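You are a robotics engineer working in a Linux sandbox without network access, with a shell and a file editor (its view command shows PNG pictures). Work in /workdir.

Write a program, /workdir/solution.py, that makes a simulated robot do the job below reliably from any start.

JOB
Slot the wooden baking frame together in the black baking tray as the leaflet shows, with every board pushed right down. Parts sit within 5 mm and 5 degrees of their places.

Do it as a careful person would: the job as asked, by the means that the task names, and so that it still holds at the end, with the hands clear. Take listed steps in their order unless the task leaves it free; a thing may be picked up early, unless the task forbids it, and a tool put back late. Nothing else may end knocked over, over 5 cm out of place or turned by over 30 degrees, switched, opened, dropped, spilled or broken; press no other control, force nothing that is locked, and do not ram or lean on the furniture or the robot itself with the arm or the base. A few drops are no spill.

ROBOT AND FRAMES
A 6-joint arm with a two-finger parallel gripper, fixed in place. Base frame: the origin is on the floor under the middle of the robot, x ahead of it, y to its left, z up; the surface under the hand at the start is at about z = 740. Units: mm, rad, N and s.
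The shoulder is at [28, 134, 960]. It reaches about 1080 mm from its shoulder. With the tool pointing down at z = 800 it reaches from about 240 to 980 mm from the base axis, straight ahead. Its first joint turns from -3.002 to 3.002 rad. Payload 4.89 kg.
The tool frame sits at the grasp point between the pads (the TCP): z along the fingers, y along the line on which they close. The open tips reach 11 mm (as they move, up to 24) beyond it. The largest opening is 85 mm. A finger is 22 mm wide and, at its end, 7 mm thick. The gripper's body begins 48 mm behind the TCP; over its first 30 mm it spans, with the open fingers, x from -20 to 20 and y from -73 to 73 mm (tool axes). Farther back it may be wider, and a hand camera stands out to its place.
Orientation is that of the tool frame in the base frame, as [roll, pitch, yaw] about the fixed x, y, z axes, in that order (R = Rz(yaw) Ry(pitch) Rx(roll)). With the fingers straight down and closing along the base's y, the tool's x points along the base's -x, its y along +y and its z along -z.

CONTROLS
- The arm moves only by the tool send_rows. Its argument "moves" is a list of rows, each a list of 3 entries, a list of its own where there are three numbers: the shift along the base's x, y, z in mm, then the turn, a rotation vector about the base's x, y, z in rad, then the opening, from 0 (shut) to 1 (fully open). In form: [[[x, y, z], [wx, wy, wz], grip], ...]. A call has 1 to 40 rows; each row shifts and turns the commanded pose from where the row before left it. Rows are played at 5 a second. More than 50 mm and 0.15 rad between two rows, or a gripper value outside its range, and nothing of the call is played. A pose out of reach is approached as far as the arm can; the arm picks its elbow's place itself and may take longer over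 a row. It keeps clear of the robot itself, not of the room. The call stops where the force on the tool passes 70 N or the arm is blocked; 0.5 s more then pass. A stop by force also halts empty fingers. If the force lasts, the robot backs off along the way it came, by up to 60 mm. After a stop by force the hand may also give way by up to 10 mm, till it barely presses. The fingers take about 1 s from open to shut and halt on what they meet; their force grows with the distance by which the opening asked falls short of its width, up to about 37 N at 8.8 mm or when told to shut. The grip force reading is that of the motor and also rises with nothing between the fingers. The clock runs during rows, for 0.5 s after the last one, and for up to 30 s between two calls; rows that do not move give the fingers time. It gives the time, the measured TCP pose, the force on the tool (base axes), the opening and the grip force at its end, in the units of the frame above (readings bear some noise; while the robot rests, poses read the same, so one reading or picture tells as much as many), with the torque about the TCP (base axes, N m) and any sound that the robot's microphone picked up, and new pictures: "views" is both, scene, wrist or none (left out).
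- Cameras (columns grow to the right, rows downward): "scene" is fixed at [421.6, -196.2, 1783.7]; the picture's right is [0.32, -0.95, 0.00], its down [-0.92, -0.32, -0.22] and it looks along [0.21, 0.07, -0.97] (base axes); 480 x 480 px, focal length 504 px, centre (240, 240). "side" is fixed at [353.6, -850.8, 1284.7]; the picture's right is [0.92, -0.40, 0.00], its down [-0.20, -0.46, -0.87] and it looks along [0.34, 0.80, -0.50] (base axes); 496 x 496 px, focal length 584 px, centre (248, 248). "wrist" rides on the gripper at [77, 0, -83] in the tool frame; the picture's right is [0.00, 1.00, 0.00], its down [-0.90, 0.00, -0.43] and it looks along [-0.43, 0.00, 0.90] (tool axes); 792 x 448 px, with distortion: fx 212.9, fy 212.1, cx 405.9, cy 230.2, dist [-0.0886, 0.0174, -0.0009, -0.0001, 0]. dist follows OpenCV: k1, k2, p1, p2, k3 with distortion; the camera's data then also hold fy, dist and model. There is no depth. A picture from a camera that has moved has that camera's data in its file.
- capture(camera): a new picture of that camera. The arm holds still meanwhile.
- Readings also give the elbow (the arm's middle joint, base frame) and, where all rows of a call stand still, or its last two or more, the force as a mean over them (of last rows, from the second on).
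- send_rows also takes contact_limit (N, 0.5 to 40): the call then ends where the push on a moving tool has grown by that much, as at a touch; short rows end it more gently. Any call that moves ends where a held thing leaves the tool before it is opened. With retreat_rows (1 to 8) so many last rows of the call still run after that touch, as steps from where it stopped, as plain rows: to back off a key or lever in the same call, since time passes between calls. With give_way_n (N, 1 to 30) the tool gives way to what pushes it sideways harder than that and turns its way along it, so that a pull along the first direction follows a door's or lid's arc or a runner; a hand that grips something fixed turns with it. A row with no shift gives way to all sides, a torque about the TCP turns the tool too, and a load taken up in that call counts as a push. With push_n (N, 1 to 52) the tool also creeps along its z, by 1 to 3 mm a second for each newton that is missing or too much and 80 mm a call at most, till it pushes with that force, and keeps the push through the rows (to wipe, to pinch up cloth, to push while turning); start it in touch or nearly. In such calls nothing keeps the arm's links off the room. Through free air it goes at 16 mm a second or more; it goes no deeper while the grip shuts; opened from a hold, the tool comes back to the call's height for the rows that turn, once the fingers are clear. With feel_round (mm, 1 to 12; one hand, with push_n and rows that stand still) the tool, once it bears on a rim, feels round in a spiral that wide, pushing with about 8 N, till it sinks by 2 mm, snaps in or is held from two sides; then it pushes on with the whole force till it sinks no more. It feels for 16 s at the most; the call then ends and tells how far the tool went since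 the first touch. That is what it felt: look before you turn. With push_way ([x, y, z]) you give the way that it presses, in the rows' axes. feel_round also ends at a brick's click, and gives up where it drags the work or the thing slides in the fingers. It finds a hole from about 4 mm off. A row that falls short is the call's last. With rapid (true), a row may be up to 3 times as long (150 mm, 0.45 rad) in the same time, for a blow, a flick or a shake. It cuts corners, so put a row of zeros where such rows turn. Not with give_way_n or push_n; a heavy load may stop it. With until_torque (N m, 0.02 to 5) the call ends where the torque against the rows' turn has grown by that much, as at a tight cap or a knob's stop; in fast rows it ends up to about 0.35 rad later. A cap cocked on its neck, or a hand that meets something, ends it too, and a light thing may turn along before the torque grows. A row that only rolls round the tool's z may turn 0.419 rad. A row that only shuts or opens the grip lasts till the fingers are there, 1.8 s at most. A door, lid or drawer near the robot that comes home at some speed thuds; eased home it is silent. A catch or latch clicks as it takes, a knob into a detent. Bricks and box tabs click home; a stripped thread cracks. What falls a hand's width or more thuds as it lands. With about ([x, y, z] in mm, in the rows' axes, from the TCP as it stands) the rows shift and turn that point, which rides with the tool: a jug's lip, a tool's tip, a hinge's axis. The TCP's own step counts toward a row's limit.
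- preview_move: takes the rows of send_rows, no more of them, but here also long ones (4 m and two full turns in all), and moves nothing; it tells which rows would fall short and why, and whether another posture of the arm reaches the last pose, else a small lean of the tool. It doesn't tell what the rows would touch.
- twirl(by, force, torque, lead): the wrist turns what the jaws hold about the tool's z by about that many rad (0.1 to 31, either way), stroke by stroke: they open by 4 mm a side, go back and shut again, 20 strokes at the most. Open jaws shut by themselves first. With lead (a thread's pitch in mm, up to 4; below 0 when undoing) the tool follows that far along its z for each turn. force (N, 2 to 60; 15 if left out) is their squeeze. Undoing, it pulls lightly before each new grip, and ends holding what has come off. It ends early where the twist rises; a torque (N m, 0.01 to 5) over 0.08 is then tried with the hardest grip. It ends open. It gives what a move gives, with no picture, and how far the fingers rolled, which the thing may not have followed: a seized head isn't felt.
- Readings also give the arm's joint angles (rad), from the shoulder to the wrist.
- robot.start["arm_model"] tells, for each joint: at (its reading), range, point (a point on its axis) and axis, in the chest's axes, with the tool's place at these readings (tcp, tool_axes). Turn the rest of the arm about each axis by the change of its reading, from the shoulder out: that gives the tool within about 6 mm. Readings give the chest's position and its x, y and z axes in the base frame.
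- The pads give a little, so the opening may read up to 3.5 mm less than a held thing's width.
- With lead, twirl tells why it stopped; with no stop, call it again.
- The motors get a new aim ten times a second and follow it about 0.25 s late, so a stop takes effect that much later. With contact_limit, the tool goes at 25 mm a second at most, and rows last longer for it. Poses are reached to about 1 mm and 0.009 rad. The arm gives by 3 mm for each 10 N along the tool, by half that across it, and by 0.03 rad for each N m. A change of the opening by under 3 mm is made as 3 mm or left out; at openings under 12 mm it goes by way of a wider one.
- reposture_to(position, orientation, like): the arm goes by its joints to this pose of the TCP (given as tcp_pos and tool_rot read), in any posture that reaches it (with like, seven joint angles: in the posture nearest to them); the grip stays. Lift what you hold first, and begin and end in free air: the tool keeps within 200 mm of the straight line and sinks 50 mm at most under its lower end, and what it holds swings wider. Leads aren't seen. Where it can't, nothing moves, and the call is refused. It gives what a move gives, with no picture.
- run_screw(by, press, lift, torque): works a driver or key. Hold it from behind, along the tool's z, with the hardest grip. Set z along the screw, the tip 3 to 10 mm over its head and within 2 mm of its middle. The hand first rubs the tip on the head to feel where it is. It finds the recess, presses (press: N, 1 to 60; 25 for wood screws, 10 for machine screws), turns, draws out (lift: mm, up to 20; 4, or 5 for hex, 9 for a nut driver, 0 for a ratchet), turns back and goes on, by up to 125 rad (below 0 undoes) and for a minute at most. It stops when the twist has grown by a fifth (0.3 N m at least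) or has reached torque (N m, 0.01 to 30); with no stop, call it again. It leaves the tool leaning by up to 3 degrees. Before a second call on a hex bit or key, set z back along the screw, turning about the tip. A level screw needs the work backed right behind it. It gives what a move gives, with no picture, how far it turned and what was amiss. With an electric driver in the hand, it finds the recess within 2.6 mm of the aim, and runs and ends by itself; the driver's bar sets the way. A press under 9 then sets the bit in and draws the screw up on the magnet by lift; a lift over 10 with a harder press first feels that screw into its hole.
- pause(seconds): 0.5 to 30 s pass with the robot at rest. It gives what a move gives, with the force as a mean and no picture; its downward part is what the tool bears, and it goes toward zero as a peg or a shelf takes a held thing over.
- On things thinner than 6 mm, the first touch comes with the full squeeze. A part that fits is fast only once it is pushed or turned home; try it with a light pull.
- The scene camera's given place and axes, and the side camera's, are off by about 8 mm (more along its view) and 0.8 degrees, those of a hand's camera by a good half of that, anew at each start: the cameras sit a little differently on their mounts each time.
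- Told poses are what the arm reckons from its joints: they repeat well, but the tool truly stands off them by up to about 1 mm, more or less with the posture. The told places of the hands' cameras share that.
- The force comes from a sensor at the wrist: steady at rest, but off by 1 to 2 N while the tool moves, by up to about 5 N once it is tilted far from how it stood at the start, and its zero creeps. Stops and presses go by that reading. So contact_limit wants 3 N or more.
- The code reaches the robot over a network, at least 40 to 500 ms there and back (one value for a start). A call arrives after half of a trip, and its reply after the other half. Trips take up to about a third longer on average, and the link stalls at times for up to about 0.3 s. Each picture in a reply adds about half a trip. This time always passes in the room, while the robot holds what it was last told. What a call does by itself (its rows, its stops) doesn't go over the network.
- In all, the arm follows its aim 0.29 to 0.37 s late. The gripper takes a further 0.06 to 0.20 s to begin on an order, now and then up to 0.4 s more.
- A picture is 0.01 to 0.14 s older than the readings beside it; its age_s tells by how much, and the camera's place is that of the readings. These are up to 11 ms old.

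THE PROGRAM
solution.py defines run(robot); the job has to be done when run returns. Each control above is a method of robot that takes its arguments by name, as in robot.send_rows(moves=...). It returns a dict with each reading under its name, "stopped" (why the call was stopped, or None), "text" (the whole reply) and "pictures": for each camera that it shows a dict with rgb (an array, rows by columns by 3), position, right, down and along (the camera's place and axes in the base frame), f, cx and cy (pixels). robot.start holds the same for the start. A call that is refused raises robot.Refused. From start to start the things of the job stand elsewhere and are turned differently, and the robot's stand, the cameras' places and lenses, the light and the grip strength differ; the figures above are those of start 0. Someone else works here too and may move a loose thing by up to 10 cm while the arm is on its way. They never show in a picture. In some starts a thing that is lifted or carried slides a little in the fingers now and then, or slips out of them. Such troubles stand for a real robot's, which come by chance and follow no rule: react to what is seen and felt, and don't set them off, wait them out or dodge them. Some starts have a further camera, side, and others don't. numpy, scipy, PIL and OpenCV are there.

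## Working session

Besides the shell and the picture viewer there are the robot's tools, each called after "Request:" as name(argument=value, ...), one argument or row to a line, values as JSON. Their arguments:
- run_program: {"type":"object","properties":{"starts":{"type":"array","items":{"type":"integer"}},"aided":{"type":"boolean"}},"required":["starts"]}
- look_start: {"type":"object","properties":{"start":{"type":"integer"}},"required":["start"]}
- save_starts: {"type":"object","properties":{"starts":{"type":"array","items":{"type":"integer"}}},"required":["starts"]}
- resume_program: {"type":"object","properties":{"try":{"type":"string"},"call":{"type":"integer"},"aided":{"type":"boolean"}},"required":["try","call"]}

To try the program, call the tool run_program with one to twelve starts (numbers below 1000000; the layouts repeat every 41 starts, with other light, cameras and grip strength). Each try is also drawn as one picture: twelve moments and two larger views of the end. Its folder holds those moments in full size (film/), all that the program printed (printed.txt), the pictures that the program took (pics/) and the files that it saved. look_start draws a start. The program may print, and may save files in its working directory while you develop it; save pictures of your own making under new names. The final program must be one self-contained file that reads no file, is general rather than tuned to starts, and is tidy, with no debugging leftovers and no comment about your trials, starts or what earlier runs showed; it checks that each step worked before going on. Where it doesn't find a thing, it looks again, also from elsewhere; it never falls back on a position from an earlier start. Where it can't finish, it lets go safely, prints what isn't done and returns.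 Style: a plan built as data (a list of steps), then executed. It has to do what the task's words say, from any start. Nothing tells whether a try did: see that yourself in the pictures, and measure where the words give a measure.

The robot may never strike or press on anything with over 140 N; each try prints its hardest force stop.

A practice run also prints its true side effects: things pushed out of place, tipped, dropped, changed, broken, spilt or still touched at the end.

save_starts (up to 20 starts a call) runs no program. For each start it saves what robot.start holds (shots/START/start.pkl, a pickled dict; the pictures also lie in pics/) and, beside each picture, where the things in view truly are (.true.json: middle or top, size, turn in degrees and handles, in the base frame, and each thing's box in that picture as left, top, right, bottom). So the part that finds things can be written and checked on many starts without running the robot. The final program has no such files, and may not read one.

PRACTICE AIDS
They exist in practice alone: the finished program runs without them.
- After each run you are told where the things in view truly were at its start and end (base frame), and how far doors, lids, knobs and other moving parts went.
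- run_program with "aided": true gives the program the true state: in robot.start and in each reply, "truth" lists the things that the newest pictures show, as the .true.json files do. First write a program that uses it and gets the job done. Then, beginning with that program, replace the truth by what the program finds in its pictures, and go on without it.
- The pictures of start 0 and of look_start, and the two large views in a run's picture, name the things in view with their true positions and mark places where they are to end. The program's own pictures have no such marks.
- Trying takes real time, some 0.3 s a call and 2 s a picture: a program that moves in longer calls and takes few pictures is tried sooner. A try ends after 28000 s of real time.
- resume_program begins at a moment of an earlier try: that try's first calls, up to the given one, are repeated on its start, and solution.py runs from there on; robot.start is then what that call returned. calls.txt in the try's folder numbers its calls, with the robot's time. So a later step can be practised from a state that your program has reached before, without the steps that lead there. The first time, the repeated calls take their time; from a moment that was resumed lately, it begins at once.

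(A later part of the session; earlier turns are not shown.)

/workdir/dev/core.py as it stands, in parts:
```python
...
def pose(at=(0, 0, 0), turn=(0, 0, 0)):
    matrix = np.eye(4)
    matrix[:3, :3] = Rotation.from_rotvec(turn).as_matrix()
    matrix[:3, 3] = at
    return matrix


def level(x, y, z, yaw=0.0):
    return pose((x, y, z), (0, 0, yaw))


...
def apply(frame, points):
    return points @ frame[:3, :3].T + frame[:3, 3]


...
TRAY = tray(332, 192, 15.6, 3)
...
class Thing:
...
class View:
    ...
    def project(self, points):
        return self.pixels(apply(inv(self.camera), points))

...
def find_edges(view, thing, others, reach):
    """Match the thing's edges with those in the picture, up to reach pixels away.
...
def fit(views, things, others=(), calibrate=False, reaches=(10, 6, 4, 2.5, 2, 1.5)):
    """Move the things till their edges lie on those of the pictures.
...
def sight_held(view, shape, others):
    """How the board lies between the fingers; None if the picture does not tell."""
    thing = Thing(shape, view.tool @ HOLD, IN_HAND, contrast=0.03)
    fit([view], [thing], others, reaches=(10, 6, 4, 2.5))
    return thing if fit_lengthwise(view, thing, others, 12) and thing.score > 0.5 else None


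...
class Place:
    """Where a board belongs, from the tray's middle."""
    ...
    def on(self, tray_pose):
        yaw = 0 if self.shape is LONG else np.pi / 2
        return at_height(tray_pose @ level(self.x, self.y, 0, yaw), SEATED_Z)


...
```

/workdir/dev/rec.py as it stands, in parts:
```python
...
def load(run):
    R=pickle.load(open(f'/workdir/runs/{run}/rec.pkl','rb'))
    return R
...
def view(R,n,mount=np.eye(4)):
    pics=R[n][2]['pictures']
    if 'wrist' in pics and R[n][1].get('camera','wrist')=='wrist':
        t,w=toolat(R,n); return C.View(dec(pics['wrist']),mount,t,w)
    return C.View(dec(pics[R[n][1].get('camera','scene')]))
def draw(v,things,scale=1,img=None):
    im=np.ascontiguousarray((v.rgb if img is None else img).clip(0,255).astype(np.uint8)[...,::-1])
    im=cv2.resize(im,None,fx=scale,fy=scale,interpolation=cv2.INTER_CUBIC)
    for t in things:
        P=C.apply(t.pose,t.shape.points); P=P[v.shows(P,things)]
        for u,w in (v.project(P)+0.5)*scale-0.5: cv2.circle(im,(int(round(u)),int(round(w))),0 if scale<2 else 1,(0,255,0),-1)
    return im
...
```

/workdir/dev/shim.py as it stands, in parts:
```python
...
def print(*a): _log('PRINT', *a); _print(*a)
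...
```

```bash
cd /workdir; sed -n 1,400p dev/part2_job.py
```

```text
# --------------------------------------------------------------------- arm

FULL_OPENING, OPEN = 85.0, 38.0
PINCHED = 17.0                     # a wider hold is on a board's end tooth, not on its faces
HOVER = 41.0                       # from a grip back to where the open tips clear the board
SEATED_Z = TRAY_FLOOR + HEIGHT / 2
TRAVEL_Z = 895.0                   # a carried board clears the standing ones
GRASP_REACH, LOOK_REACH = 905.0, 890.0    # from the first joint's axis, fingers down
CAMERA_OUT, WRIST_BACK = 77.0, 242.0
FINGER_HALF = 11.0
THIN_TIP = 7.0                     # so far from its end a finger is thin enough for a slot
TIPPING_LEAN = np.radians(30)
PARK = level(300, 250, 1030) @ DOWN


class Mishap(Exception):
    """A step went wrong in a way that another try may mend."""


class Arm:
    def __init__(self, robot):
        self.robot = robot
        self.read(robot.start)
        self.aim, self.opening = self.pose, min(self.width, FULL_OPENING)
        self.axis = (np.array(robot.start["chest position"]) + robot.start["arm_model"]["point"][0])[:2]

    def read(self, reply):
        self.pose = pose(reply["tcp_pos"], Rotation.from_euler("xyz", reply["tool_rot"]).as_rotvec())
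        self.width = reply["width"]

    def radius(self, frame):
        return np.linalg.norm(frame[:2, 3] - self.axis)

    def within(self, frame, reach):
        """The frame, drawn in towards the arm if it is farther out than reach."""
        inward = unit(self.axis - frame[:2, 3]) * max(0.0, self.radius(frame) - reach)
        return pose((*inward, 0)) @ frame

    def play(self, rows, **options):
        """Send rows of (shift, turn); gives why they were stopped, if they were."""
        moves = [[list(map(float, shift)), list(map(float, turn)), self.opening / FULL_OPENING]
                 for shift, turn in rows]
        for first in range(0, len(moves), 40):
            try:
                reply = self.robot.send_rows(moves=moves[first:first + 40], **options)
            except self.robot.Refused as refusal:
                self.aim = self.pose
                raise Mishap(f"a move was refused ({refusal})") from refusal
            self.read(reply)
            if reply["stopped"]:
                self.aim = self.pose
                return reply["stopped"]
        return None

    def move(self, *path, step=40.0, rest=1, **options):
        """Go through the poses in straight lines, at most step mm a row."""
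        rows = []
        for goal in path:
            shift, turn = goal[:3, 3] - self.aim[:3, 3], turn_of(goal @ inv(self.aim))
            count = int(np.ceil(max(np.linalg.norm(shift) / step, np.linalg.norm(turn) / 0.14) - 1e-3))
            shares = [0.5, *[1.0] * (count - 1), 0.5] if count > 2 else [1.0] * count
            rows += [(shift * share / sum(shares), turn * share / sum(shares)) for share in shares]
            self.aim = goal
        stopped = self.play(rows + [(np.zeros(3), np.zeros(3))] * rest, **options)
        if np.linalg.norm(self.pose[:3, 3] - self.aim[:3, 3]) > 15:
            self.aim = self.pose
        return stopped

    def trim(self, goal):
        """Take out what is left of the error after a move to the goal."""
        for _ in range(3):
            shift, turn = goal[:3, 3] - self.pose[:3, 3], turn_of(goal @ inv(self.pose))
            if np.linalg.norm(shift) > 10:
                raise Mishap("the arm does not get to its place")
            shift = np.where(np.abs(shift) > 0.6, shift, 0)
            turn = np.where(np.abs(turn) > 0.005, turn, 0)
            if not shift.any() and not turn.any():
                break
            self.play([(shift, turn), (np.zeros(3), np.zeros(3))])
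        self.aim = goal

    def grip(self, opening):
        self.opening = opening
        self.move(rest=4)

    def view(self, mount):
        picture = self.robot.capture(camera="wrist")["pictures"]["wrist"]
        return View(picture, mount, self.pose, self.width)


def backed(tool, by):
    return tool @ pose((0, 0, -by))


def tips(opening):
    """How far the finger tips reach beyond the TCP."""
    return np.sqrt(57.2 ** 2 - (opening / 2 - 5) ** 2) - 33


def hand(opening):
    """Points all over the hand and its camera, in the tool frame."""
    finger = [(11, 7, 0), (11, 16, 8), (11, 18, 22), (20, 25, 34), (20, 35, 45), (20, 35, 58)]
    points = [(i * x, side * (opening / 2 + j * y), tips(opening) - back) for x, y, back in finger
              for i in (-1, -0.5, 0, 0.5, 1) for j in (0, 0.5, 1) for side in (-1, 1)]
    points += grid((0, 0, -64), (20, 70, 16), (10, 10, 16)).tolist()
    return np.array(points + grid((70, 0, -65), (30, 30, 0), (10, 10, 1)).tolist())


def clearance(tool, opening, things):
    """How far the hand stays from the things while it comes in to the tool pose."""
    points = np.vstack([apply(backed(tool, by), hand(opening)) for by in (0, HOVER / 2, HOVER)])
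    return min(((np.abs(apply(inv(thing.pose), points)) - thing.shape.half).max(1).min() for thing in things),
               default=np.inf)


@dataclass(frozen=True, eq=False)
class Pinch:
    """A way to take a lying board from its +y side."""
    tool: np.ndarray               # in the board's frame
    width: float
    opening: float

    def turned(self):
        return Pinch(self.tool @ level(0, 0, 0, np.pi), self.width, self.opening)


def tooth_pinch(shape, end, lean):
    """On the tooth between one end and the outer slot, leaning towards the board's top edge and the camera."""
    up = 1 if shape is LONG else -1
    tooth = shape.half[0] - (END_X if shape is LONG else RAIL_Y) - THICK_SLOT / 2
    sin, cos = np.sin(lean), np.cos(lean)
    depth = min(2 * shape.half[1] - 1.5 - FINGER_HALF * abs(sin), THIN_TIP * (1 - 0.85 * abs(sin)))
    from_root = (FINGER_HALF + 3 + depth * max(0.0, -up * sin)) / cos
    at_tips = np.eye(4)
    at_tips[:3, :3] = np.column_stack([(0, -sin, cos), (-1, 0, 0), (0, -cos, -sin)])
    at_tips[:3, 3] = end * (shape.half[0] - tooth / 2), shape.half[1] - depth, up * from_root
    return Pinch(backed(at_tips, tips(tooth)), tooth, tooth + 8)


def span_pinch(shape):
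    """Across the board's middle, from its top edge to its bottom edge."""
    at_tips = pose((0, shape.half[1] - min(2 * shape.half[1] - 2, 10), 0), (np.pi / 2, 0, 0))
    return Pinch(backed(at_tips, tips(HEIGHT)), HEIGHT, HEIGHT + 14)


@dataclass
class Room:
    """What is known about the table round the parts."""
    near: float                    # the least x of the parts
    left: float                    # their greatest y
    edge: float                    # the y beyond which other furniture may stand


def face_up(board):
    """The pose of a fallen board, taken so that its +y side is the upper one."""
    return board.pose if board.pose[2, 1] > 0 else board.pose @ level(0, 0, 0, np.pi)


def bare_patch(view, board, axis, room, far, tipping):
    """The best place in the view to lay the board (and to tip it up), as its pose and the end to take.

    That is where it lies, if that will do. The leaflet stands beyond x = far; axis is the arm's first joint.
    """
    shape, length = board.shape, board.shape.half[0]
    cells = grid((room.near + 150, room.left - 100, TABLE), (520, 680, 0), (4, 4, 1))
    x, y, _ = cells.T.reshape(3, 261, -1)
    itself = np.array([[-shape.half - 16, shape.half + 16]])
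    shown = 1.0 - hidden_by(itself, board.pose, view.camera[:3, 3], view.beyond(cells)).reshape(x.shape)

    def from_above(image):
        """The map over the cells; under the board it is taken to be as round about it."""
        seen = sample(image, view.project(cells).reshape(*x.shape, 2)) * shown
        guessed = cv2.GaussianBlur(seen, (0, 0), 6) / cv2.GaussianBlur(shown + 1e-6, (0, 0), 6)
        return np.maximum(seen + (1 - shown) * guessed, (x > far) & (y < room.left))

    rough, wooden = from_above(view.maps["rough"]), from_above(view.maps["wood"])
    taken = np.where((x < room.near - 16) | (y > room.left + 40), wooden, from_above(1 - view.maps["bare"]))

    def cheapest(spots, yaw, end):
        def share(image, points):
            return sample(image, (points[None, :, 1::-1] + spots[:, None, 1::-1] - cells[0, 1::-1]) / 4).mean(1)

        def radius(point):
            return np.linalg.norm(spots[:, :2] + point[:2] - axis, axis=1)

        flat, pinch = level(0, 0, 0, yaw) @ resting(shape, TABLE, np.pi / 2), tooth_pinch(shape, end, TIPPING_LEAN)
        tool = level(0, 0, 0, yaw) @ pinch.tool
        wrist = backed(tool, WRIST_BACK)[:3, 3]
        outward = (spots[:, :2] + wrist[:2] - axis) @ tool[:2, 2] / radius(wrist)
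        bed = apply(flat, grid((0, 0, 0), (0.6 * length, 0, 40), (8, 1, 8)))
        margin = apply(flat, grid((0, 0, 0), (length + 16, 0, 48), (8, 1, 8)))
        close = apply(flat, grid((end * (length - 10), 0, -10), (56, 0, 96), (8, 1, 8)))
        wide = apply(flat, grid((end * (length - 10), 0, -60), (80, 0, 224), (16, 1, 16)))
        coming = apply(backed(flat @ pinch.tool, HOVER), hand(pinch.opening))
        spare = room.edge - spots[:, 1] - max(coming[:, 1].max(), margin[:, 1].max(), wrist[1] + 60)
        cost = 20 * (share(rough, bed) + share(taken, margin)) + share(rough, margin) + radius(wrist) / 5000
        if tipping:
            cost += (20 * share(wooden, wide) + 3 * share(taken, close) + 0.3 * share(taken, wide)
                     + 0.2 * np.abs(outward + 0.15) + np.maximum(20 - spare, 0) / 100)
        cost[(spots[:, 0] + bed[:, 0].min() < room.near - 16) | (spare < -10) | (radius(np.zeros(2)) > 880)
             | (radius(wrist) > 870 - 100 * np.maximum(-outward, 0)) | (radius(tool[:3, 3]) > 880)
             | ((outward > 0.3) & (spots[:, 0] + wrist[0] > room.near - 60))] = np.inf
        return cost.min(), pose(spots[cost.argmin()]) @ flat, end

    searches = [(grid((room.near + 180, room.left - 100, 0), (160, 320, 0), (16, 16, 1)),
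                 np.arange(0, 2 * np.pi, np.pi / 12))]
    if abs(board.pose[2, 1]) > 0.998 and abs(board.pose[2, 3] - TABLE - shape.half[1]) < 2:
        searches.insert(0, (board.pose[None, :3, 3] * [1, 1, 0], [yaw_of(face_up(board))]))
    for spots, yaws in searches:
        cost, flat, end = min((cheapest(spots, yaw, end) for yaw in yaws for end in (-1, 1)), key=lambda way: way[0])
        if cost < 1.5:
            return flat, end
    raise Mishap("there is no bare patch of table")


# --------------------------------------------------------------------- job

@dataclass(frozen=True)
class Place:
    """Where a board belongs, from the tray's middle."""
    shape: Shape
    x: float
    y: float

    def on(self, tray_pose):
        yaw = 0 if self.shape is LONG else np.pi / 2
        return at_height(tray_pose @ level(self.x, self.y, 0, yaw), SEATED_Z)


TRAY_REST = resting(TRAY, TABLE)
FAR_OFF = (16, 12, 8, 6, 4, 2.5, 2, 1.5)    # reaches for the fit of a thing whose place is known roughly
SEEN = 0.35                        # the least score of a board in the frame that counts as seen
LOOKALIKES = {LONG: (LONG,), END: (END, DIVIDER), DIVIDER: (END, DIVIDER)}
CALIBRATION_VIEWS = [(0, 50, 900, -1.7), (-60, -50, 980, -0.6), (-10, 0, 860, 0.5), (-30, -50, 900, 1.7)]
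NUDGES = (0.0, 2.0, -2.0)          # along the tray, for one try after another at a board that sticks
INSPECTION_VIEWS = [(-25, 0, 900), (-10, 60, 880), (-10, -60, 880)]


class Job:
    def __init__(self, robot):
        self.robot, self.arm = robot, Arm(robot)
        self.mount = np.eye(4)
        self.scene_error = np.zeros(3)
        self.tray = None
        self.tray_lost = True
        self.room = Room(0.0, np.inf, np.inf)
        self.loose = []            # boards still to be put in, as last seen; the freshest first
        self.frame = {}            # place -> board in the tray
        self.held = None           # board in the hand, with its pose in the tool frame
        self.held_width = 0.0
        self.drawn = np.zeros(3)   # how far the stand has been drawn from its place
        self.jams = 0              # how often the board in the hand has stuck
        self.doubts = 0            # and how often a look has failed while it was there
        self.bad_grips = []        # tool poses at which the fingers got no hold

    # ---- getting about

    def far(self):
        """The x beyond which the leaflet may stand."""
        return self.tray.pose[0, 3] + np.abs(self.tray.pose[0, :3]) @ TRAY.half + 30 if self.tray else 800.0

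    def drawn_back(self, frame, margin):
        """The frame, moved so far that what lies within the margin keeps off the leaflet and over the table."""
        limits = max(520.0, self.far() - margin), self.room.edge - 30 - margin
        return pose((*np.minimum(0, limits - frame[:2, 3]), 0)) @ frame

    def go(self, goal):
        """Travel above everything to the goal."""
        arm = self.arm
        z = max(TRAVEL_Z, min(goal[2, 3], arm.aim[2, 3]))
        start = at_height(arm.aim, max(arm.aim[2, 3], z))
        end = at_height(goal, max(goal[2, 3], z))
        path = [start, end, goal]
        turn = yaw_of(end @ DOWN) - yaw_of(start @ DOWN)
        if apart(start, end) > 120 or abs(turn) > 0.3:
            swing = self.held.shape.half[0] + np.linalg.norm(self.held.pose[:2, 3]) if self.held else 40
            a, b = self.drawn_back(start, swing), self.drawn_back(end, swing)
            half_way = level(*(a[:3, 3] + b[:3, 3]) / 2, yaw_of(start @ DOWN) + turn / 2) @ DOWN
            path[1:1] = [a, half_way, b]
        stopped = arm.move(*path, step=32.0 if self.held else 45.0)
        if self.held:
            self.check_hold()
        if stopped:
            raise Mishap(f"the arm was stopped on its way ({stopped})")

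    def handy(self, frame):
        """The frame or its half turn, whichever suits the wrist better."""
        yaw = np.clip(yaw_of(self.arm.aim @ DOWN), -0.3, 0.3)
        return facing(frame, yaw)

    def look_down(self, frame, z):
        """A picture with the hand camera over the frame's origin."""
        tool = self.drawn_back(at_height(upright(frame) @ pose((CAMERA_OUT, 0, 0)), z), 0) @ DOWN
        self.go(self.arm.within(tool, LOOK_REACH - 0.3 * max(0, z - 900)))
        return self.arm.view(self.mount)

    # ---- finding things

    def find_things(self):
        """Clear the fixed camera's view, and find the tray and what look like loose boards in it."""
        self.go(PARK)
        view = View(self.robot.capture(camera="scene")["pictures"]["scene"])
        view.camera = pose(self.scene_error) @ view.camera
        if self.tray_lost:
            trays = survey(view, TRAY, TRAY_REST, 1)
            if not trays or trays[0].score < 0.4:
                raise Mishap("the tray is not to be seen")
            before = (self.tray or trays[0]).pose
            self.tray, self.tray_lost = Thing(TRAY, facing(trays[0].pose, yaw_of(before)), ON_TABLE), False
            for board in self.frame.values():
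                board.pose = self.tray.pose @ inv(before) @ board.pose
        self.loose = []
        for roll, slack in ((0, STANDING), (np.pi / 2, FALLEN)):
            for shape in (LONG, END):
                known = [self.tray, *self.frame.values(), *self.loose]
                left = 2 * len(LOOKALIKES[shape]) - sum(thing.shape in LOOKALIKES[shape] for thing in known)
                found = survey(view, shape, resting(shape, STAND_TOP, roll), left + 1, known) if left > 0 else []
                self.loose += [Thing(shape, thing.pose, slack) for thing in found
                               if thing.score > (0.35 if roll else 0.8)]

    def lose_tray(self, why):
        self.tray_lost = True
        raise Mishap(why)

    def calibrate(self):
        """Measure the tray from four sides, and with it how the hand camera sits on its mount."""
        if self.tray_lost:
            self.find_things()
        tray, views, spots = self.tray, [], []
        rough = tray.pose[:3, 3]
        for dx, dy, z, yaw in CALIBRATION_VIEWS:
            x, y = tray.pose[:2, 3]
            views.append(self.look_down(level(x + dx, y + dy, 0, yaw), z))
            seen = sight_tray(views[-1], tray.pose)
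            if seen is None:
                self.lose_tray("the hand camera does not find the tray")
            tray.pose = seen
            spots.append(seen[:2, 3])
        tray.pose = level(*np.mean(spots, axis=0), 0, yaw_of(tray.pose)) @ TRAY_REST
        fit(views, [tray], calibrate=True, reaches=FAR_OFF)
        if tray.score < 0.7:
            self.lose_tray("the views of the tray do not agree")
        self.mount = inv(views[0].told) @ views[0].camera
        error = tray.pose[:3, 3] - rough
        if np.linalg.norm(error) < 50:
            self.scene_error += error
            for thing in self.loose:
                thing.pose = pose(error) @ thing.pose
        outlines = np.vstack([apply(thing.pose, thing.shape.points) for thing in (tray, *self.loose)])
        self.room = Room(outlines[:, 0].min(), outlines[:, 1].max(), outlines[:, 1].max() + LONG.half[0])

    def find(self, shape):
        """Look for a loose board where such boards were last seen, and then all over the table."""
        for afresh in (False, True):
            if afresh:
                self.find_things()
            for hint in [thing for thing in self.loose if thing.shape in LOOKALIKES[shape]]:
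                board = self.find_near(hint, shape) if hint in self.loose else None
                if board:
                    return board
        raise Mishap(f"no {shape.name} is to be found")

    def find_near(self, hint, shape):
        """Measure the boards round the hint, and choose the one of that shape to take next, if any."""
        kinds, others = LOOKALIKES[shape], [self.tray, *self.frame.values()]
        group = [thing for thing in self.loose if thing.shape in kinds and apart(thing.pose, hint.pose) < 210]
        middle = np.mean([thing.pose[:2, 3] for thing in group], axis=0)
        broadside = np.pi / 2 if shape is LONG else 0.0    # or its ends would be out of the picture
        view = self.look_down(self.handy(level(*middle, 0, yaw_of(hint.pose) + broadside)), 960)
        lying = [thing for thing in group if thing.slack == FALLEN]
        known = [thing for thing in group if lying and thing.score and thing not in lying]
        seen = sight_again(view, known, others) or sight_standing(view, kinds, middle, others)
        doubted = [thing for thing in seen if self.tried(thing.pose @ inv(HOLD))]
        seen = [thing for thing in seen if thing not in doubted]
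        self.loose = seen + [thing for thing in self.loose if thing not in group
                             and all(apart(thing.pose, board.pose) > 30 for board in seen)]
        standing = [thing for thing in seen if thing.shape is shape]
        fallen = None
        if lying or not standing:
            fallen = self.find_fallen(view, shape, (lying or doubted or [hint])[0].pose[:2, 3])
        if not fallen:
            return max(standing, key=lambda thing: self.arm.radius(thing.pose), default=None)
        self.loose = [fallen, *(thing for thing in self.loose if not cuts(thing, fallen))]
        in_the_way = [thing for thing in standing if thing in self.loose and apart(thing.pose, fallen.pose) < 80
                      and clearance(thing.pose @ inv(HOLD), OPEN, [fallen]) > 2]
        return (in_the_way or [fallen])[0]

    def find_fallen(self, view, shape, middle):
        """If the view shows more wood near the middle than is known, look at that from two more places."""
        others = [*self.frame.values(), *(thing for thing in self.loose if thing.score)]
        guesses = maybe_fallen(view, shape, middle, others)
        if not guesses:
            return None
        across = self.handy(upright(guesses[0].pose) @ level(0, 0, 0, np.pi / 2))
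        views = [self.look_down(across @ pose((0, side, 0)), 900) for side in (-60, 60)]
        return sight_fallen([view, *views], guesses, others)

    def measure_frame(self, view, others=()):
```

```bash
cd /workdir; sed -n 401,760p dev/part2_job.py
```

```text
        """Find the tray anew, and the boards in it: where they were, or gone along with the tray."""
        before, boards = self.tray, list(self.frame.values())
        tries = [Thing(TRAY, before.pose, ON_TABLE) for _ in range(2)]
        for tray, reaches in zip(tries, ((2.5, 2, 2), (6, 4, 2.5, 2) if before.score else FAR_OFF)):
            fit([view], [tray], [*boards, *others], reaches=reaches)
        tray = tries[bool(tries[1].score > tries[0].score + 0.05)]
        if tray.score < np.clip(before.score - 0.15, 0.6, 0.8):
            self.lose_tray("the tray is not where it was")
        self.tray = tray

        def refit(shift):
            moved = [Thing(board.shape, shift @ board.pose, SEATED) for board in boards]
            fit([view], moved, [tray, *others], reaches=(6, 4, 2.5, 2, 1.5))
            for seen, board in zip(moved, boards):
                if seen.score < SEEN:
                    seen.pose = shift @ board.pose
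            return moved

        if boards:
            shifts = [np.eye(4)] + [tray.pose @ inv(before.pose)] * bool(apart(tray.pose, before.pose) > 2)
            best = max(map(refit, shifts), key=lambda moved: sum(board.score for board in moved))
            self.frame = dict(zip(self.frame, best))

    def measure_held(self, view):
        """See how the board lies between the fingers."""
        thing = sight_held(view, self.held.shape, list(self.frame.values()))
        if thing is None:
            self.doubts += 1
            raise Mishap(f"the hold on the {self.held.shape.name} is not clear")
        self.held.pose = inv(view.tool) @ thing.pose
        return thing

    def free_patch(self, board):
        """Where the board can lie on bare table, and the end at which the hand has room to tip it up."""
        room = self.room
        view = self.look_down(level(room.near, room.left - 50, 0), 1150)
        room.edge = left_edge(view, room.near + 130, room.left + 40)
        return bare_patch(view, board, self.arm.axis, room, self.far(), tipping=not self.held)

    # ---- taking boards and letting go

    def tried(self, tool):
        """How often the fingers have failed to get a hold there."""
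        return sum(np.linalg.norm(tool[:3, 3] - bad[:3, 3]) < 12
                   and (np.abs(np.diag(inv(tool) @ bad)) > 0.98).all() for bad in self.bad_grips)

    def close_on(self, board, tool, width):
        """Go in along the fingers from above the tool pose, and shut them on wood of that width."""
        arm, name = self.arm, board.shape.name
        self.bad_grips.append(tool)
        arm.move(backed(tool, HOVER), step=10.0, contact_limit=10)
        arm.trim(backed(tool, HOVER))
        arm.move(tool, step=5.0, contact_limit=6)
        if np.linalg.norm(arm.pose[:3, 3] - tool[:3, 3]) > 3.5:
            arm.move(backed(tool, HOVER), step=10.0)
            raise Mishap(f"the fingers met something above the {name}")
        opening = arm.opening
        arm.grip(0)
        if abs(arm.width - width) > 2.5:
            arm.grip(opening)
            arm.move(backed(tool, HOVER), step=10.0)
            raise Mishap(f"the fingers did not close on the {name}")
        self.held_width, self.bad_grips = arm.width, []

    def grasp(self, board):
        """Take a standing board by the middle of its top, after a last look from close by."""
        board.pose = self.handy(board.pose)
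        self.arm.opening = OPEN
        self.go(backed(board.pose @ inv(HOLD), HOVER))
        view = self.arm.view(self.mount)
        others = [thing for thing in (*self.frame.values(), *self.loose) if thing is not board and thing.score]
        seen = Thing(board.shape, board.pose, SEATED)
        fit([view], [seen], others)
        if not fit_lengthwise(view, seen, others, 20) or seen.score < 0.5:
            self.bad_grips.append(board.pose @ inv(HOLD))
            raise Mishap(f"the {board.shape.name} is not under the hand")
        board.pose = seen.pose
        self.close_on(board, board.pose @ inv(HOLD), 2 * board.shape.half[1])

    def lift(self, board, in_hand, by=25):
        self.loose.remove(board)
        self.held, self.jams, self.doubts = Thing(board.shape, in_hand), 0, 0
        self.arm.move(lifted(self.arm.aim, by), step=10.0, rest=0)
        self.check_hold()

    def check_hold(self):
        if abs(self.arm.width - self.held_width) > 4:
            name = self.held.shape.name
            self.let_go(FALLEN)
            raise Mishap(f"the {name} has slipped out of the fingers")

    def lower(self, z):
        """Bring the held board down till it touches, with the TCP at about the height z."""
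        arm = self.arm
        if not arm.move(at_height(arm.aim, min(z + 6, arm.aim[2, 3])), step=5.0, contact_limit=6):
            arm.move(at_height(arm.aim, z - 3), step=1.5, contact_limit=4)
        self.check_hold()

    def let_go(self, slack):
        """Open the fingers, draw them back and note where the board was left."""
        board = Thing(self.held.shape, self.arm.pose @ self.held.pose, slack)
        self.loose.insert(0, board)
        self.held = None
        self.arm.grip(self.held_width + 8 if self.held_width > PINCHED else OPEN)
        self.arm.move(backed(self.arm.aim, HOVER), step=10.0)
        return board

    def set_down(self):
        """Leave the held board on whatever is under it."""
        self.lower(TABLE + tips(0) + 5)
        self.let_go(FALLEN)

    def set_aside(self):
        """Stand the held board on a bare patch of the table."""
        flat, _ = self.free_patch(Thing(self.held.shape, pose()))
        tool = self.handy(at_height(upright(flat), TABLE + HEIGHT / 2)) @ inv(self.held.pose)
        self.go(lifted(tool, 40))
        self.lower(tool[2, 3])
        self.let_go(STANDING)

    # ---- boards that have fallen over

    def lay_flat(self, board, flat):
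        """Take a fallen board in the way that leaves most room, and lay it down at flat."""
        arm, shape = self.arm, board.shape
        board.pose = face_up(board)
        others = [thing for thing in (self.tray, *self.frame.values(), *self.loose) if thing is not board]
        ground = board.pose[2, 3] - np.abs(board.pose[2, :3]) @ shape.half

        def merit(pinch):
            tool = board.pose @ pinch.tool
            gap = clearance(tool, pinch.opening, [thing for thing in others if thing.pose[2, 3] > ground])
            overreach = sum(max(0.0, arm.radius(backed(at, WRIST_BACK)) - GRASP_REACH + 15)
                            + max(0.0, apply(backed(at, HOVER), hand(pinch.opening))[:, 1].max() - self.room.edge)
                            for at in (tool, flat @ pinch.tool))
            return (min(gap, 12) + 10 * min(gap - 2, 0) - overreach
                    - 20 * (1 + tool[2, 2]) - 6 * abs(pinch.tool[2, 2])
                    + 5 * min(apply(tool, hand(pinch.opening))[:, 2].min() - ground, 0)
                    + (pinch.width == HEIGHT) * (16 if shape is LONG else 2) - 8 * self.tried(tool)
                    - 10 * max(0.0, abs(yaw_of(tool @ DOWN)) - 1.8))

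        pinches = [tooth_pinch(shape, end, lean) for end in (-1, 1) for lean in np.radians(range(-45, 46, 15))]
        pinches.append(span_pinch(shape))
        pinch = max(pinches + [pinch.turned() for pinch in pinches], key=merit)
        self.take_by(pinch, board, 25)
        self.go(lifted(flat @ pinch.tool, 40))
        self.lower((flat @ pinch.tool)[2, 3] + 3)
        return self.let_go(FALLEN)

    def take_by(self, pinch, board, rise):
        tool = board.pose @ pinch.tool
        self.arm.opening = pinch.opening
        self.go(lifted(backed(tool, HOVER), 30))
        self.close_on(board, tool, pinch.width)
        self.lift(board, inv(pinch.tool), rise)

    def stand_up(self, board):
        """Move a fallen board to a bare patch, take it with a leaning hand and tip it onto its edge."""
        arm, shape = self.arm, board.shape
        flat, end = self.free_patch(board)
        if apart(flat, board.pose) > 1e-3:
            board = self.lay_flat(board, flat)
        seen = Thing(shape, flat, (30, 0.02, 30, 1e-4, 0.3, 1e-4))
        view = self.look_down(self.handy(flat @ pose(turn=(-np.pi / 2, 0, 0)) @ level(0, 0, 0, np.pi / 2)), 900)
        fit([view], [seen], reaches=FAR_OFF)
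        if seen.score < 0.6:
            raise Mishap(f"the {shape.name} does not lie where it was put")
        board.pose = seen.pose
        pinch = tooth_pinch(shape, end, TIPPING_LEAN)
        self.take_by(pinch, board, 5)
        foot = at_height(upright(board.pose), 0)
        arm.move(*(foot @ resting(shape, TABLE + 6, roll) @ pinch.tool for roll in np.radians(range(75, -1, -15))))
        self.check_hold()
        self.lower((foot @ resting(shape, TABLE) @ pinch.tool)[2, 3] + 1)
        self.let_go(STANDING)

    # ---- fetching boards from their stands

    def mates(self, board):
        """The boards that stand in one stand with this one, itself included if it is in the stand."""
        return [thing for thing in self.loose if thing.score and apart(thing.pose, board.pose) < 220
                and abs(apply(inv(board.pose), thing.pose[:3, 3])[0]) < 50
                and abs(thing.pose[2, 3] - STAND_TOP - HEIGHT / 2) < 3.5]

    def draw_in(self, far):
        """Bring a board into reach by drawing its stand along with the nearest board in it."""
        arm, mates = self.arm, self.mates(far)
        handle = min([far, *mates], key=lambda thing: arm.radius(thing.pose))
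        normal = far.pose[:3, 1] * np.sign(far.pose[:2, 1] @ (arm.axis - far.pose[:2, 3]))
        ways = [way for way in range(200) if arm.radius(pose(way * normal) @ far.pose) < GRASP_REACH - 3]
        if not ways or arm.radius(handle.pose) > GRASP_REACH:
            raise Mishap(f"the {far.shape.name} is out of reach")
        self.grasp(handle)
        shift = self.slide((ways[0] + 2) * normal)
        arm.grip(OPEN)
        self.drawn += shift
        for thing in mates:
            thing.pose = pose(shift) @ thing.pose

    def slide(self, shift):
        start = self.arm.pose[:3, 3]
        self.arm.move(pose(shift * [1, 1, 0]) @ self.arm.aim, step=5.0, contact_limit=8)
        return (self.arm.pose[:3, 3] - start) * [1, 1, 0]

    def fetch(self, shape):
        self.arm.opening = OPEN
        board = self.find(shape)
        if board.pose[2, 2] < 0.8:
            self.stand_up(board)
            self.arm.opening = OPEN
            board = self.find(shape)
            if board.pose[2, 2] < 0.8:
                raise Mishap(f"the {shape.name} does not stand")
        if self.arm.radius(board.pose) > GRASP_REACH:
            self.draw_in(board)
        self.grasp(board)
        if self.drawn.any() and self.mates(board) == [board]:
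            self.slide(-self.drawn)
            self.drawn = np.zeros(3)
        self.lift(board, HOLD)

    # ---- building the frame

    def seat(self, place):
        """Where the board has to go, given the long boards that stand already."""
        rails = [(p, thing) for p, thing in self.frame.items() if p.shape is LONG and p != place]
        if not rails:
            return place.on(self.tray.pose)
        yaw = yaw_of(self.tray.pose)
        if place.shape is LONG:
            other, rail = rails[0]
            middle = apply(facing(rail.pose, yaw), np.array([0, place.y - other.y, 0]))
            return level(*middle[:2], SEATED_Z, yaw_of(rail.pose))
        a, b = (apply(facing(rail.pose, yaw), np.array([place.x, 0, 0])) for _, rail in rails)
        return level(*(a + b)[:2] / 2, SEATED_Z, np.arctan2(*(b - a)[1::-1]))

    def put_down(self, place):
        """Line the held board up over its place, push it right down and let go."""
        arm = self.arm
        seat = self.handy(self.seat(place))
        back = -35 if place.shape is LONG else 0
        self.go(at_height(seat @ pose((back, 0, 0)), TRAVEL_Z) @ DOWN)
        view = arm.view(self.mount)
        self.measure_frame(view, [self.measure_held(view)])
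        if any(board.score < SEEN for other, board in self.frame.items() if other.shape is LONG):
            self.doubts += 1
            raise Mishap("a long board is not where it was put")
        nudge = NUDGES[self.jams] * self.tray.pose[:3, 0]
        seat = pose(nudge) @ facing(self.seat(place), yaw_of(seat))
        clear = 20 if place.shape is LONG else HEIGHT + 8
        above = lifted(seat @ inv(self.held.pose), clear)
        arm.move(at_height(above, max(above[2, 3], TRAVEL_Z - 10)), above, step=20.0)
        self.check_hold()
        self.measure_held(arm.view(self.mount))
        tool = seat @ inv(self.held.pose)
        above = lifted(tool, clear)
        arm.move(above)
        arm.trim(above)
        if arm.move(lifted(tool, 5), step=4.0, contact_limit=6):
            arm.move(lifted(tool, 5), step=3.0, contact_limit=14)
        if arm.pose[2, 3] - tool[2, 3] < 12:
            arm.move(lifted(tool, -8), step=1.5, contact_limit=10)
        self.check_hold()
        if arm.pose[2, 3] - tool[2, 3] > (4.5 if place.shape is LONG else 8):
            self.jams += 1
            arm.move(at_height(arm.aim, above[2, 3]), step=6.0)
            raise Mishap(f"the {place.shape.name} does not go right down")
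        arm.grip(OPEN)
        self.frame[place] = Thing(place.shape, seat, SEATED)
        self.held = None

    def sits(self, view, place):
        """Whether the view shows the board in its place and right down."""
        board = self.frame[place]
        goal = place.on(self.tray.pose) if place.shape is LONG else self.seat(place)
        off = inv(goal) @ facing(board.pose, yaw_of(goal))
        return (board.score > SEEN and cover(view, board) > 0.85 and (np.abs(off[:3, 3]) < (8, 3.2, 2)).all()
                and np.linalg.norm(turn_of(off)) < np.radians(3))

    def inspect(self):
        """Look at the boards that are not locked in by others; one that is amiss counts as loose again."""
        amiss = [place for place in self.frame if place.shape is not LONG] or list(self.frame)
        for x, y, z in INSPECTION_VIEWS:
            across = self.handy(self.tray.pose @ level(0, 0, 0, np.pi / 2))
            view = self.look_down(across @ pose((x, y, 0)), z)
            self.measure_frame(view)
            amiss = [place for place in amiss if not self.sits(view, place)]
            if not amiss:
                return
        self.loose[:0] = [Thing(place.shape, self.frame.pop(place).pose, FALLEN) for place in amiss]
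        raise Mishap(f"the {amiss[0].shape.name} does not sit in its place")

    def put_in(self, place):
        if self.held and self.held_width > PINCHED:
            self.set_down()
        if self.tray_lost:
            self.find_things()
        if self.held and (self.jams == len(NUDGES) or self.doubts > 1):
            self.set_aside()
            self.inspect()
        if place not in self.frame:
            if not self.held:
                self.fetch(place.shape)
            self.put_down(place)
        self.inspect()

    def leave(self):
        self.go(at_height(self.arm.aim, 950))

    def give_up(self):
        """Put down what is in the hand, on a bare patch if that can be done, and take the hand away."""
        for way in (self.set_aside, self.set_down):
            with suppress(Mishap):
                if self.held:
                    way()
        with suppress(Mishap):
            self.leave()


# -------------------------------------------------------------------- plan

@dataclass(frozen=True)
class Step:
    words: str
    action: Callable
    places: tuple = ()


PLAN = [
    Step("find the parts", Job.find_things),
    Step("measure the tray", Job.calibrate),
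    Step("stand the first long board in the tray", Job.put_in, (Place(LONG, 0, RAIL_Y),)),
    Step("stand the second long board in the tray", Job.put_in, (Place(LONG, 0, -RAIL_Y),)),
    Step("slot in the first end board", Job.put_in, (Place(END, END_X, 0),)),
    Step("slot in the second end board", Job.put_in, (Place(END, -END_X, 0),)),
    Step("slot in the first divider", Job.put_in, (Place(DIVIDER, DIVIDER_X, 0),)),
    Step("slot in the second divider", Job.put_in, (Place(DIVIDER, -DIVIDER_X, 0),)),
    Step("take the hand away", Job.leave),
]
TRIES = 14


def run(robot):
    """Take the steps in order; a step is due again if its board has come out of the frame."""
    job, done, failures = Job(robot), set(), Counter()
    while due := [step for step in PLAN if step not in done or not job.frame.keys() >= set(step.places)]:
        step = due[0]
        try:
            step.action(job, *step.places)
            done.add(step)
        except Mishap as mishap:
            print(f"{step.words}: {mishap}")
            failures[step] += 1
            if failures[step] == TRIES:
                job.give_up()
                print("Not done:", "; ".join(step.words for step in due))
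                return
    print("The frame stands in the tray, with every board right down.")
```

```bash
cd /workdir; cat dev/shim.py; cat dev/sm dev/lg dev/rec.py; dev/lg 027_start82 "not where" 15 10 200
```

```text
# ======================= practice shim (not part of the final program) =======================
import pickle as _pk, traceback as _tb, time as _time
_LOG = []; _REC = []; _STD = ('time','tcp_pos','tool_rot','ft_force','mean force','moment','width','finger_force','joint angles','elbow','chest position','chest axes',"joints allow a turn about the tool's z of")
def _log(*a): _LOG.append(' '.join(str(x) for x in a))
def _fmt(M):
    return '(%.1f %.1f %.1f y%.2f p%.2f r%.2f)' % (*M[:3, 3], np.degrees(wrap(yaw_of(M), np.pi)), np.degrees(np.arcsin(np.clip(M[2, 0], -1, 1))), np.degrees(np.arcsin(np.clip(M[2, 1], -1, 1))))
class _Robot:
    def __init__(s, r): s.r = r; s.start = r.start; s.Refused = r.Refused; s.n = 0; s.last = {}; _REC.append(('start', {}, r.start))
    def __getattr__(s, name):
        def call(**kw):
            rep = getattr(s.r, name)(**kw); s.n += 1; _REC.append((name, kw, rep))
            if name == 'capture':
                _log(f'  #{s.n} capture', kw['camera'])
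                if 'truth' in rep:
                    now = sorted((t['name'][:5], *t['centre'], t['yaw'], t['tilt']) for t in rep['truth'])
                    new = [t for t in now if t not in s.last]; s.last.update({t: 1 for t in new})
                    if new: _log('     TRUTH', ' '.join('%s(%d %d %d y%d t%d)' % t for t in new))
            elif 'tcp_pos' in rep:
                mv = kw.get('moves', [[[0]*3,[0]*3,0]]); d = np.sum([m[0] for m in mv], 0)
                extra = [l for l in rep['text'].split('\n') if l.split(':')[0] not in _STD]
                _log(f"  #{s.n} t{rep['time']:.0f} n{len(mv)} d{np.round(d,1).tolist()}", {k: v for k, v in kw.items() if k != 'moves'} or '', '->', rep['tcp_pos'], 'F', np.round(rep.get('mean force', rep['ft_force']),1).tolist(), 'w', rep['width'], ('STOP ' + rep['stopped'][8:75]) if rep['stopped'] else '', [e for e in extra if not e.startswith('stopped')] or '')
            else: _log(f'  #{s.n}', name, rep.get('text', '')[:200])
            return rep
        return call
def _th(t): return t and '%s%s%.2f' % (t.shape.name[0], _fmt(t.pose), t.score)
def _wrap(name):
    f = getattr(Job, name, None)
    if f is None: return
    def g(job, *a, **k):
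        if name in ('fetch', 'put_down', 'draw_in', 'calibrate', 'stand_up', 'lay_flat', 'take_by', 'set_aside', 'lower', 'true_up'): _log('==', name, [getattr(getattr(x, 'shape', x), 'name', '') for x in a])
        if name == 'take_by': _log('   pinch w%.0f' % a[0].width, (a[1].pose @ a[0].tool)[:3, 3].round(1), (a[1].pose @ a[0].tool)[:3, 2].round(2))
        r = f(job, *a, **k)
        if name == 'find_things': _log('   found', _fmt(job.tray.pose), *[_th(t) for t in job.loose])
        if name == 'calibrate': _log('   mount', job.mount[:3, 3].round(2), np.degrees(turn_of(job.mount)).round(2), 'tray', _fmt(job.tray.pose), round(job.tray.score, 2), 'scene', job.scene_error.round())
        if name == 'grasp': _log('   grasped', _fmt(a[0].pose))
        if name == 'free_patch': _log('   patch', _fmt(r[0]), np.degrees(yaw_of(r[0])).round(), r[1])
        if name == 'measure_held' and job.held: _log('   held', _fmt(inv(HOLD) @ job.held.pose), r and round(r.score, 2))
        if name == 'measure_frame': _log('   tray', _fmt(job.tray.pose), round(job.tray.score, 2), ' '.join('%s%s%.2f' % (p.shape.name[0], _fmt(inv(p.on(job.tray.pose)) @ facing(t.pose, yaw_of(p.on(job.tray.pose)))), t.score) for p, t in job.frame.items()))
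        return r
    setattr(Job, name, g)
    for i, st in enumerate(PLAN):
        if st.action is f: PLAN[i] = Step(st.words, g, st.places)
for _n in ('find_things', 'calibrate', 'grasp', 'measure_held', 'measure_frame', 'fetch', 'put_down', 'draw_in', 'stand_up', 'lay_flat', 'take_by', 'set_aside', 'lower', 'free_patch', 'true_up'): _wrap(_n)
def _spy(name):
    f = globals()[name]
    def g(*a, **k):
        t0 = _time.process_time(); r = f(*a, **k)
        _log('  ', name, '%.1fs' % (_time.process_time() - t0), *[_th(t) for t in (r if isinstance(r, list) else [r])][:5]); return r
    globals()[name] = g
for _n in ('sight_standing', 'sight_again', 'maybe_fallen', 'sight_fallen'): _spy(_n)
_run = run; _print = print
def print(*a): _log('PRINT', *a); _print(*a)
def run(robot):
    try: _run(_Robot(robot))
    except SystemError as e: print(e)
    except Exception: _log(_tb.format_exc()); print(_tb.format_exc()[-250:])
    finally:
        if type(robot).__name__ != 'Replay':
            open('log.txt', 'w').write('\n'.join(_LOG) + '\n')
            for _, _, rep in _REC:
                for p in rep.get('pictures', {}).values():
                    if not isinstance(p['rgb'], bytes): p['rgb'] = cv2.imencode('.png', np.ascontiguousarray(p['rgb']))[1].tobytes()
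            _pk.dump(_REC, open('rec.pkl', 'wb'))
#!/bin/bash
# sm run from-pattern nlines : story without moves
grep -v " n2 d" /workdir/runs/$1/log.txt | awk -v p="$2" '$0~p{on=1} on' | grep -v "capture\|sight_again 0.0s$\|== lower\|== take_by\|== fetch\|maybe_fallen" | grep -v "^  #.*w [0-9.]*  $" | sed "s/{'contact_limit': \([0-9]*\)}/cl\1/; s/the force on the tool changed.*//; s/dryin([^)]*) *//g; s/ [pr]-\?0\.[0-9]*//g; s/PRINT [^:]*:/!/" | cut -c1-${4:-150} | head -${3:-40}
#!/bin/bash
# lg run pattern before after
grep -v " n2 d" /workdir/runs/$1/log.txt | grep -m1 -B${3:-12} -A${4:-0} -E "$2" | cut -c1-${5:-200} | sed "s/{'contact_limit': \([0-9]*\)}/cl\1/; s/the force on the tool changed.*//"
import pickle, numpy as np, cv2, sys
sys.path.insert(0,'/workdir/dev')
import core as C
from scipy.spatial.transform import Rotation
def load(run):
    R=pickle.load(open(f'/workdir/runs/{run}/rec.pkl','rb'))
    return R
def dec(p):
    p=dict(p)
    if isinstance(p['rgb'],bytes): p['rgb']=cv2.imdecode(np.frombuffer(p['rgb'],np.uint8),cv2.IMREAD_UNCHANGED)
    return p
def toolat(R,n):
    while 'tcp_pos' not in R[n][2]: n-=1
    r=R[n][2]; return C.pose(r['tcp_pos'],Rotation.from_euler('xyz',r['tool_rot']).as_rotvec()), r['width']
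def view(R,n,mount=np.eye(4)):
    pics=R[n][2]['pictures']
    if 'wrist' in pics and R[n][1].get('camera','wrist')=='wrist':
        t,w=toolat(R,n); return C.View(dec(pics['wrist']),mount,t,w)
    return C.View(dec(pics[R[n][1].get('camera','scene')]))
def draw(v,things,scale=1,img=None):
    im=np.ascontiguousarray((v.rgb if img is None else img).clip(0,255).astype(np.uint8)[...,::-1])
    im=cv2.resize(im,None,fx=scale,fy=scale,interpolation=cv2.INTER_CUBIC)
    for t in things:
        P=C.apply(t.pose,t.shape.points); P=P[v.shows(P,things)]
        for u,w in (v.project(P)+0.5)*scale-0.5: cv2.circle(im,(int(round(u)),int(round(w))),0 if scale<2 else 1,(0,255,0),-1)
    return im
def maps(v):
    return np.stack([v.maps['wood'],v.maps['edge'],v.maps['black']],-1)*255
  #52 t103 n11 d[-64.3, -335.5, 60.0]  -> [645.9, -460.4, 959.9] F [0.0, 0.1, -0.1] w 37.8  
  #53 capture wrist
   sight_again 0.0s
   sight_standing 3.4s t(548.3 -375.9 774.5 y-89.68 p0.00 r-0.14)0.92 e(740.7 -374.5 775.2 y-89.64 p-0.00 r-0.04)0.92 e(612.4 -375.5 774.9 y-89.58 p0.00 r-0.09)0.92 t(676.6 -375.0 775.1 y-89.62 p-0.00
  #54 t109 n7 d[94.9, 85.1, -125.8]  -> [741.2, -374.7, 833.9] F [0.1, -0.5, 0.0] w 37.8  
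  #55 capture wrist
  #60 t117 n11 d[0.0, -0.0, -41.0] cl6 -> [740.0, -374.7, 792.7] F [-0.3, -0.4, 0.4] w 37.8  
  #61 t119 n4 d[0.0, 0.0, 0.0]  -> [740.1, -374.8, 793.0] F [0.2, -0.4, 0.8] w 14.1  
   grasped (740.5 -374.2 775.1 y-89.55 p0.01 r0.04)
  #62 t120 n4 d[0.0, 0.0, 25.0]  -> [739.9, -374.7, 817.3] F [-0.4, 0.1, -1.4] w 14.1  
== put_down ['end board']
  #63 t125 n19 d[-153.9, 321.6, 76.9]  -> [586.5, -53.1, 894.4] F [-0.3, -0.4, -1.5] w 14.1  
  #64 capture wrist
     TRUTH end b(587 -52 873 y-98 t0)
   held (-0.8 -1.4 -5.4 y0.17 p0.00 r0.00) 0.96
PRINT slot in the first end board: the tray is not where it was
  #65 t129 n17 d[-286.6, 302.6, 135.0]  -> [299.7, 249.2, 1028.9] F [-0.3, -0.6, -1.1] w 14.1  
  #66 capture scene
     TRUTH end b(298 250 1007 y0 t0)
   found (718.6 -75.6 747.8 y-8.57 p0.00 r0.00) e(611.0 -382.2 775.0 y-88.73 p0.00 r0.00)0.00 e(676.6 -380.4 775.0 y-89.15 p0.00 r0.00)0.00 e(544.8 -383.2 775.0 y-89.22 p0.00 r0.00)0.00 e(980.2 -159.4
== put_down ['end board']
  #67 t138 n17 d[287.0, -305.9, -135.0]  -> [586.7, -56.9, 894.5] F [-0.2, -0.2, -1.1] w 14.1  
  #68 capture wrist
     TRUTH end b(587 -58 873 y82 t1)
   held (-1.7 0.9 -3.7 y0.11 p0.00 r-0.00) 0.95
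   tray (717.7 -72.5 747.8 y-8.71 p0.00 r0.00) 0.97 l(-0.1 -0.1 -0.3 y0.15 p-0.04 r0.32)0.88 l(0.8 -0.3 -0.4 y-0.02 p0.01 r0.02)0.72
```

```bash
cd /workdir; grep -E "^   tray|mount|PRINT" runs/027_start82/log.txt | cut -c1-120 | head -12; grep -E "^   tray|mount|PRINT|capture" runs/027_start83/log.txt | cut -c1-120 | head -32; cat runs/*/log.txt | grep -E "^   tray" | sed 's/^   tray ([^)]*) //' | awk '{print $1}' | sort | uniq -c | head -60
```

```text
   mount [-0.29 -1.33 -2.82] [0.3  0.68 0.34] tray (718.0 -72.6 747.8 y-8.74 p-0.00 r0.00) 1.0 scene [-2. -4. -0.]
   tray (717.8 -72.8 747.8 y-8.72 p0.00 r0.00) 0.98 
   tray (718.0 -72.9 747.8 y-8.71 p0.00 r0.00) 1.0 l(0.1 -0.2 -0.1 y0.12 p-0.00 r0.01)0.77
   tray (717.9 -72.7 747.8 y-8.72 p0.00 r0.00) 0.99 l(0.1 0.6 -0.2 y0.09 p-0.01 r0.19)0.85
   tray (718.1 -72.6 747.8 y-8.73 p0.00 r0.00) 0.99 l(0.7 0.2 -0.3 y0.05 p-0.03 r0.30)0.76 l(1.5 -0.1 -0.2 y0.05 p-0.01 
PRINT slot in the first end board: the tray is not where it was
   tray (717.7 -72.5 747.8 y-8.71 p0.00 r0.00) 0.97 l(-0.1 -0.1 -0.3 y0.15 p-0.04 r0.32)0.88 l(0.8 -0.3 -0.4 y-0.02 p0.0
   tray (717.7 -72.9 747.8 y-8.71 p0.00 r0.00) 1.0 l(-0.4 -0.3 -0.3 y0.04 p-0.03 r0.30)0.85 l(0.3 -0.5 -0.5 y-0.05 p0.01
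   tray (718.3 -72.9 747.8 y-8.74 p0.00 r0.00) 0.99 l(0.7 -0.4 -0.1 y0.05 p-0.01 r0.30)0.86 l(1.6 -0.7 -0.3 y-0.12 p0.03
   tray (718.8 -72.8 747.8 y-8.75 p0.00 r0.00) 1.0 l(0.7 -0.3 -0.3 y0.07 p-0.01 r0.27)0.88 l(1.6 -0.5 -0.4 y0.03 p0.03 r
   tray (717.6 -72.7 747.8 y-8.69 p0.00 r0.00) 1.0 l(-0.7 -0.5 -0.3 y-0.01 p-0.02 r0.29)0.91 l(0.2 -0.7 -0.3 y-0.02 p0.0
   tray (717.9 -72.8 747.8 y-8.70 p0.00 r0.00) 1.0 l(-0.2 -0.2 -0.3 y0.04 p-0.01 r0.27)0.82 l(0.5 -0.6 -0.3 y0.03 p0.04 
  #2 capture scene
  #4 capture wrist
  #6 capture wrist
  #8 capture wrist
  #10 capture wrist
   mount [1.8  1.14 6.54] [-0.21  0.04 -0.04] tray (715.3 -110.6 747.8 y-8.27 p-0.00 r-0.00) 1.0 scene [ 8. 21.  0.]
  #12 capture wrist
  #14 capture wrist
  #21 capture wrist
   tray (715.2 -110.5 747.8 y-8.23 p-0.00 r-0.00) 0.99 
  #23 capture wrist
  #32 capture wrist
   tray (715.3 -110.3 747.8 y-8.28 p-0.00 r-0.00) 0.99 l(-1.4 0.2 -0.1 y0.07 p-0.00 r0.19)0.85
  #34 capture wrist
  #36 capture wrist
  #43 capture wrist
   tray (715.1 -110.5 747.8 y-8.26 p-0.00 r-0.00) 0.99 l(-1.5 0.7 -0.3 y-0.02 p-0.02 r0.33)0.88
  #45 capture wrist
  #54 capture wrist
   tray (715.2 -110.4 747.8 y-8.27 p-0.00 r-0.00) 0.99 l(-1.4 0.3 -0.3 y0.07 p-0.02 r0.34)0.88 l(-2.3 0.2 0.0 y0.23 p-0.
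  #56 capture wrist
  #58 capture wrist
  #68 capture wrist
  #75 capture wrist
PRINT slot in the first end board: the tray is not where it was
  #77 capture scene
  #79 capture wrist
   tray (715.2 -110.9 747.8 y-8.25 p-0.00 r0.00) 0.97 l(-1.8 0.2 -0.0 y0.06 p-0.06 r0.34)0.91 l(-2.9 -0.2 0.2 y0.17 p-0.
  #81 capture wrist
  #87 capture wrist
   tray (715.5 -110.6 747.8 y-8.27 p-0.00 r-0.00) 1.0 l(-2.0 0.3 -0.1 y0.06 p-0.06 r0.32)0.88 l(-2.8 0.1 0.0 y0.19 p-0.0
  #89 capture wrist
      1 0.6
      1 0.63
      2 0.65
      1 0.67
      1 0.68
      2 0.69
      1 0.71
      1 0.72
      1 0.73
      2 0.74
      2 0.76
      1 0.79
      3 0.8
      1 0.81
      2 0.82
      1 0.83
      3 0.85
      1 0.87
      2 0.88
      3 0.89
      2 0.9
      4 0.91
      5 0.92
      5 0.93
     10 0.94
     11 0.95
     18 0.96
     47 0.97
     55 0.98
    297 0.99
    397 1.0
```

```bash
cd /workdir/dev; cat > t_tr.py <<'E'
from rec import *
R=load('027_start82')
mount=C.pose([-0.29,-1.33,-2.82],np.radians([0.3,0.68,0.34]))
v=view(R,64,mount)
tray=C.Thing(C.TRAY,C.level(718.1,-72.6,747.8,np.radians(-8.73)),C.ON_TABLE)
boards=[C.Thing(C.LONG,C.Place(C.LONG,0,y).on(tray.pose)) for y in(60,-60)]
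held=C.sight_held(v,C.END,boards)
print(held.score)
for reaches in ((2.5,2,2),(6,4,2.5,2)):
    t=C.Thing(C.TRAY,tray.pose,C.ON_TABLE); C.fit([v],[t],[*boards,held],reaches=reaches); print(t.pose[:3,3],t.score,t.matches)
idx,pix,nor,off=C.find_edges(v,t,[*boards,held],2)
im=draw(v,[],2)
for p,o in zip(v.project(C.apply(t.pose,C.TRAY.points[idx])),off):
    cv2.circle(im,tuple(((p+.5)*2).astype(int)),1,(0,255,0) if abs(o)<0.8 else (0,0,255),-1)
cv2.imwrite('t.png',im[100:800,300:1300])
E
python3 t_tr.py
```

```text
0.961038961038961
[717.80851137 -72.0339026  747.80253037] 0.7551020408163265 148.0
[717.81067406 -72.03399929 747.80253352] 0.7551020408163265 148.0
```

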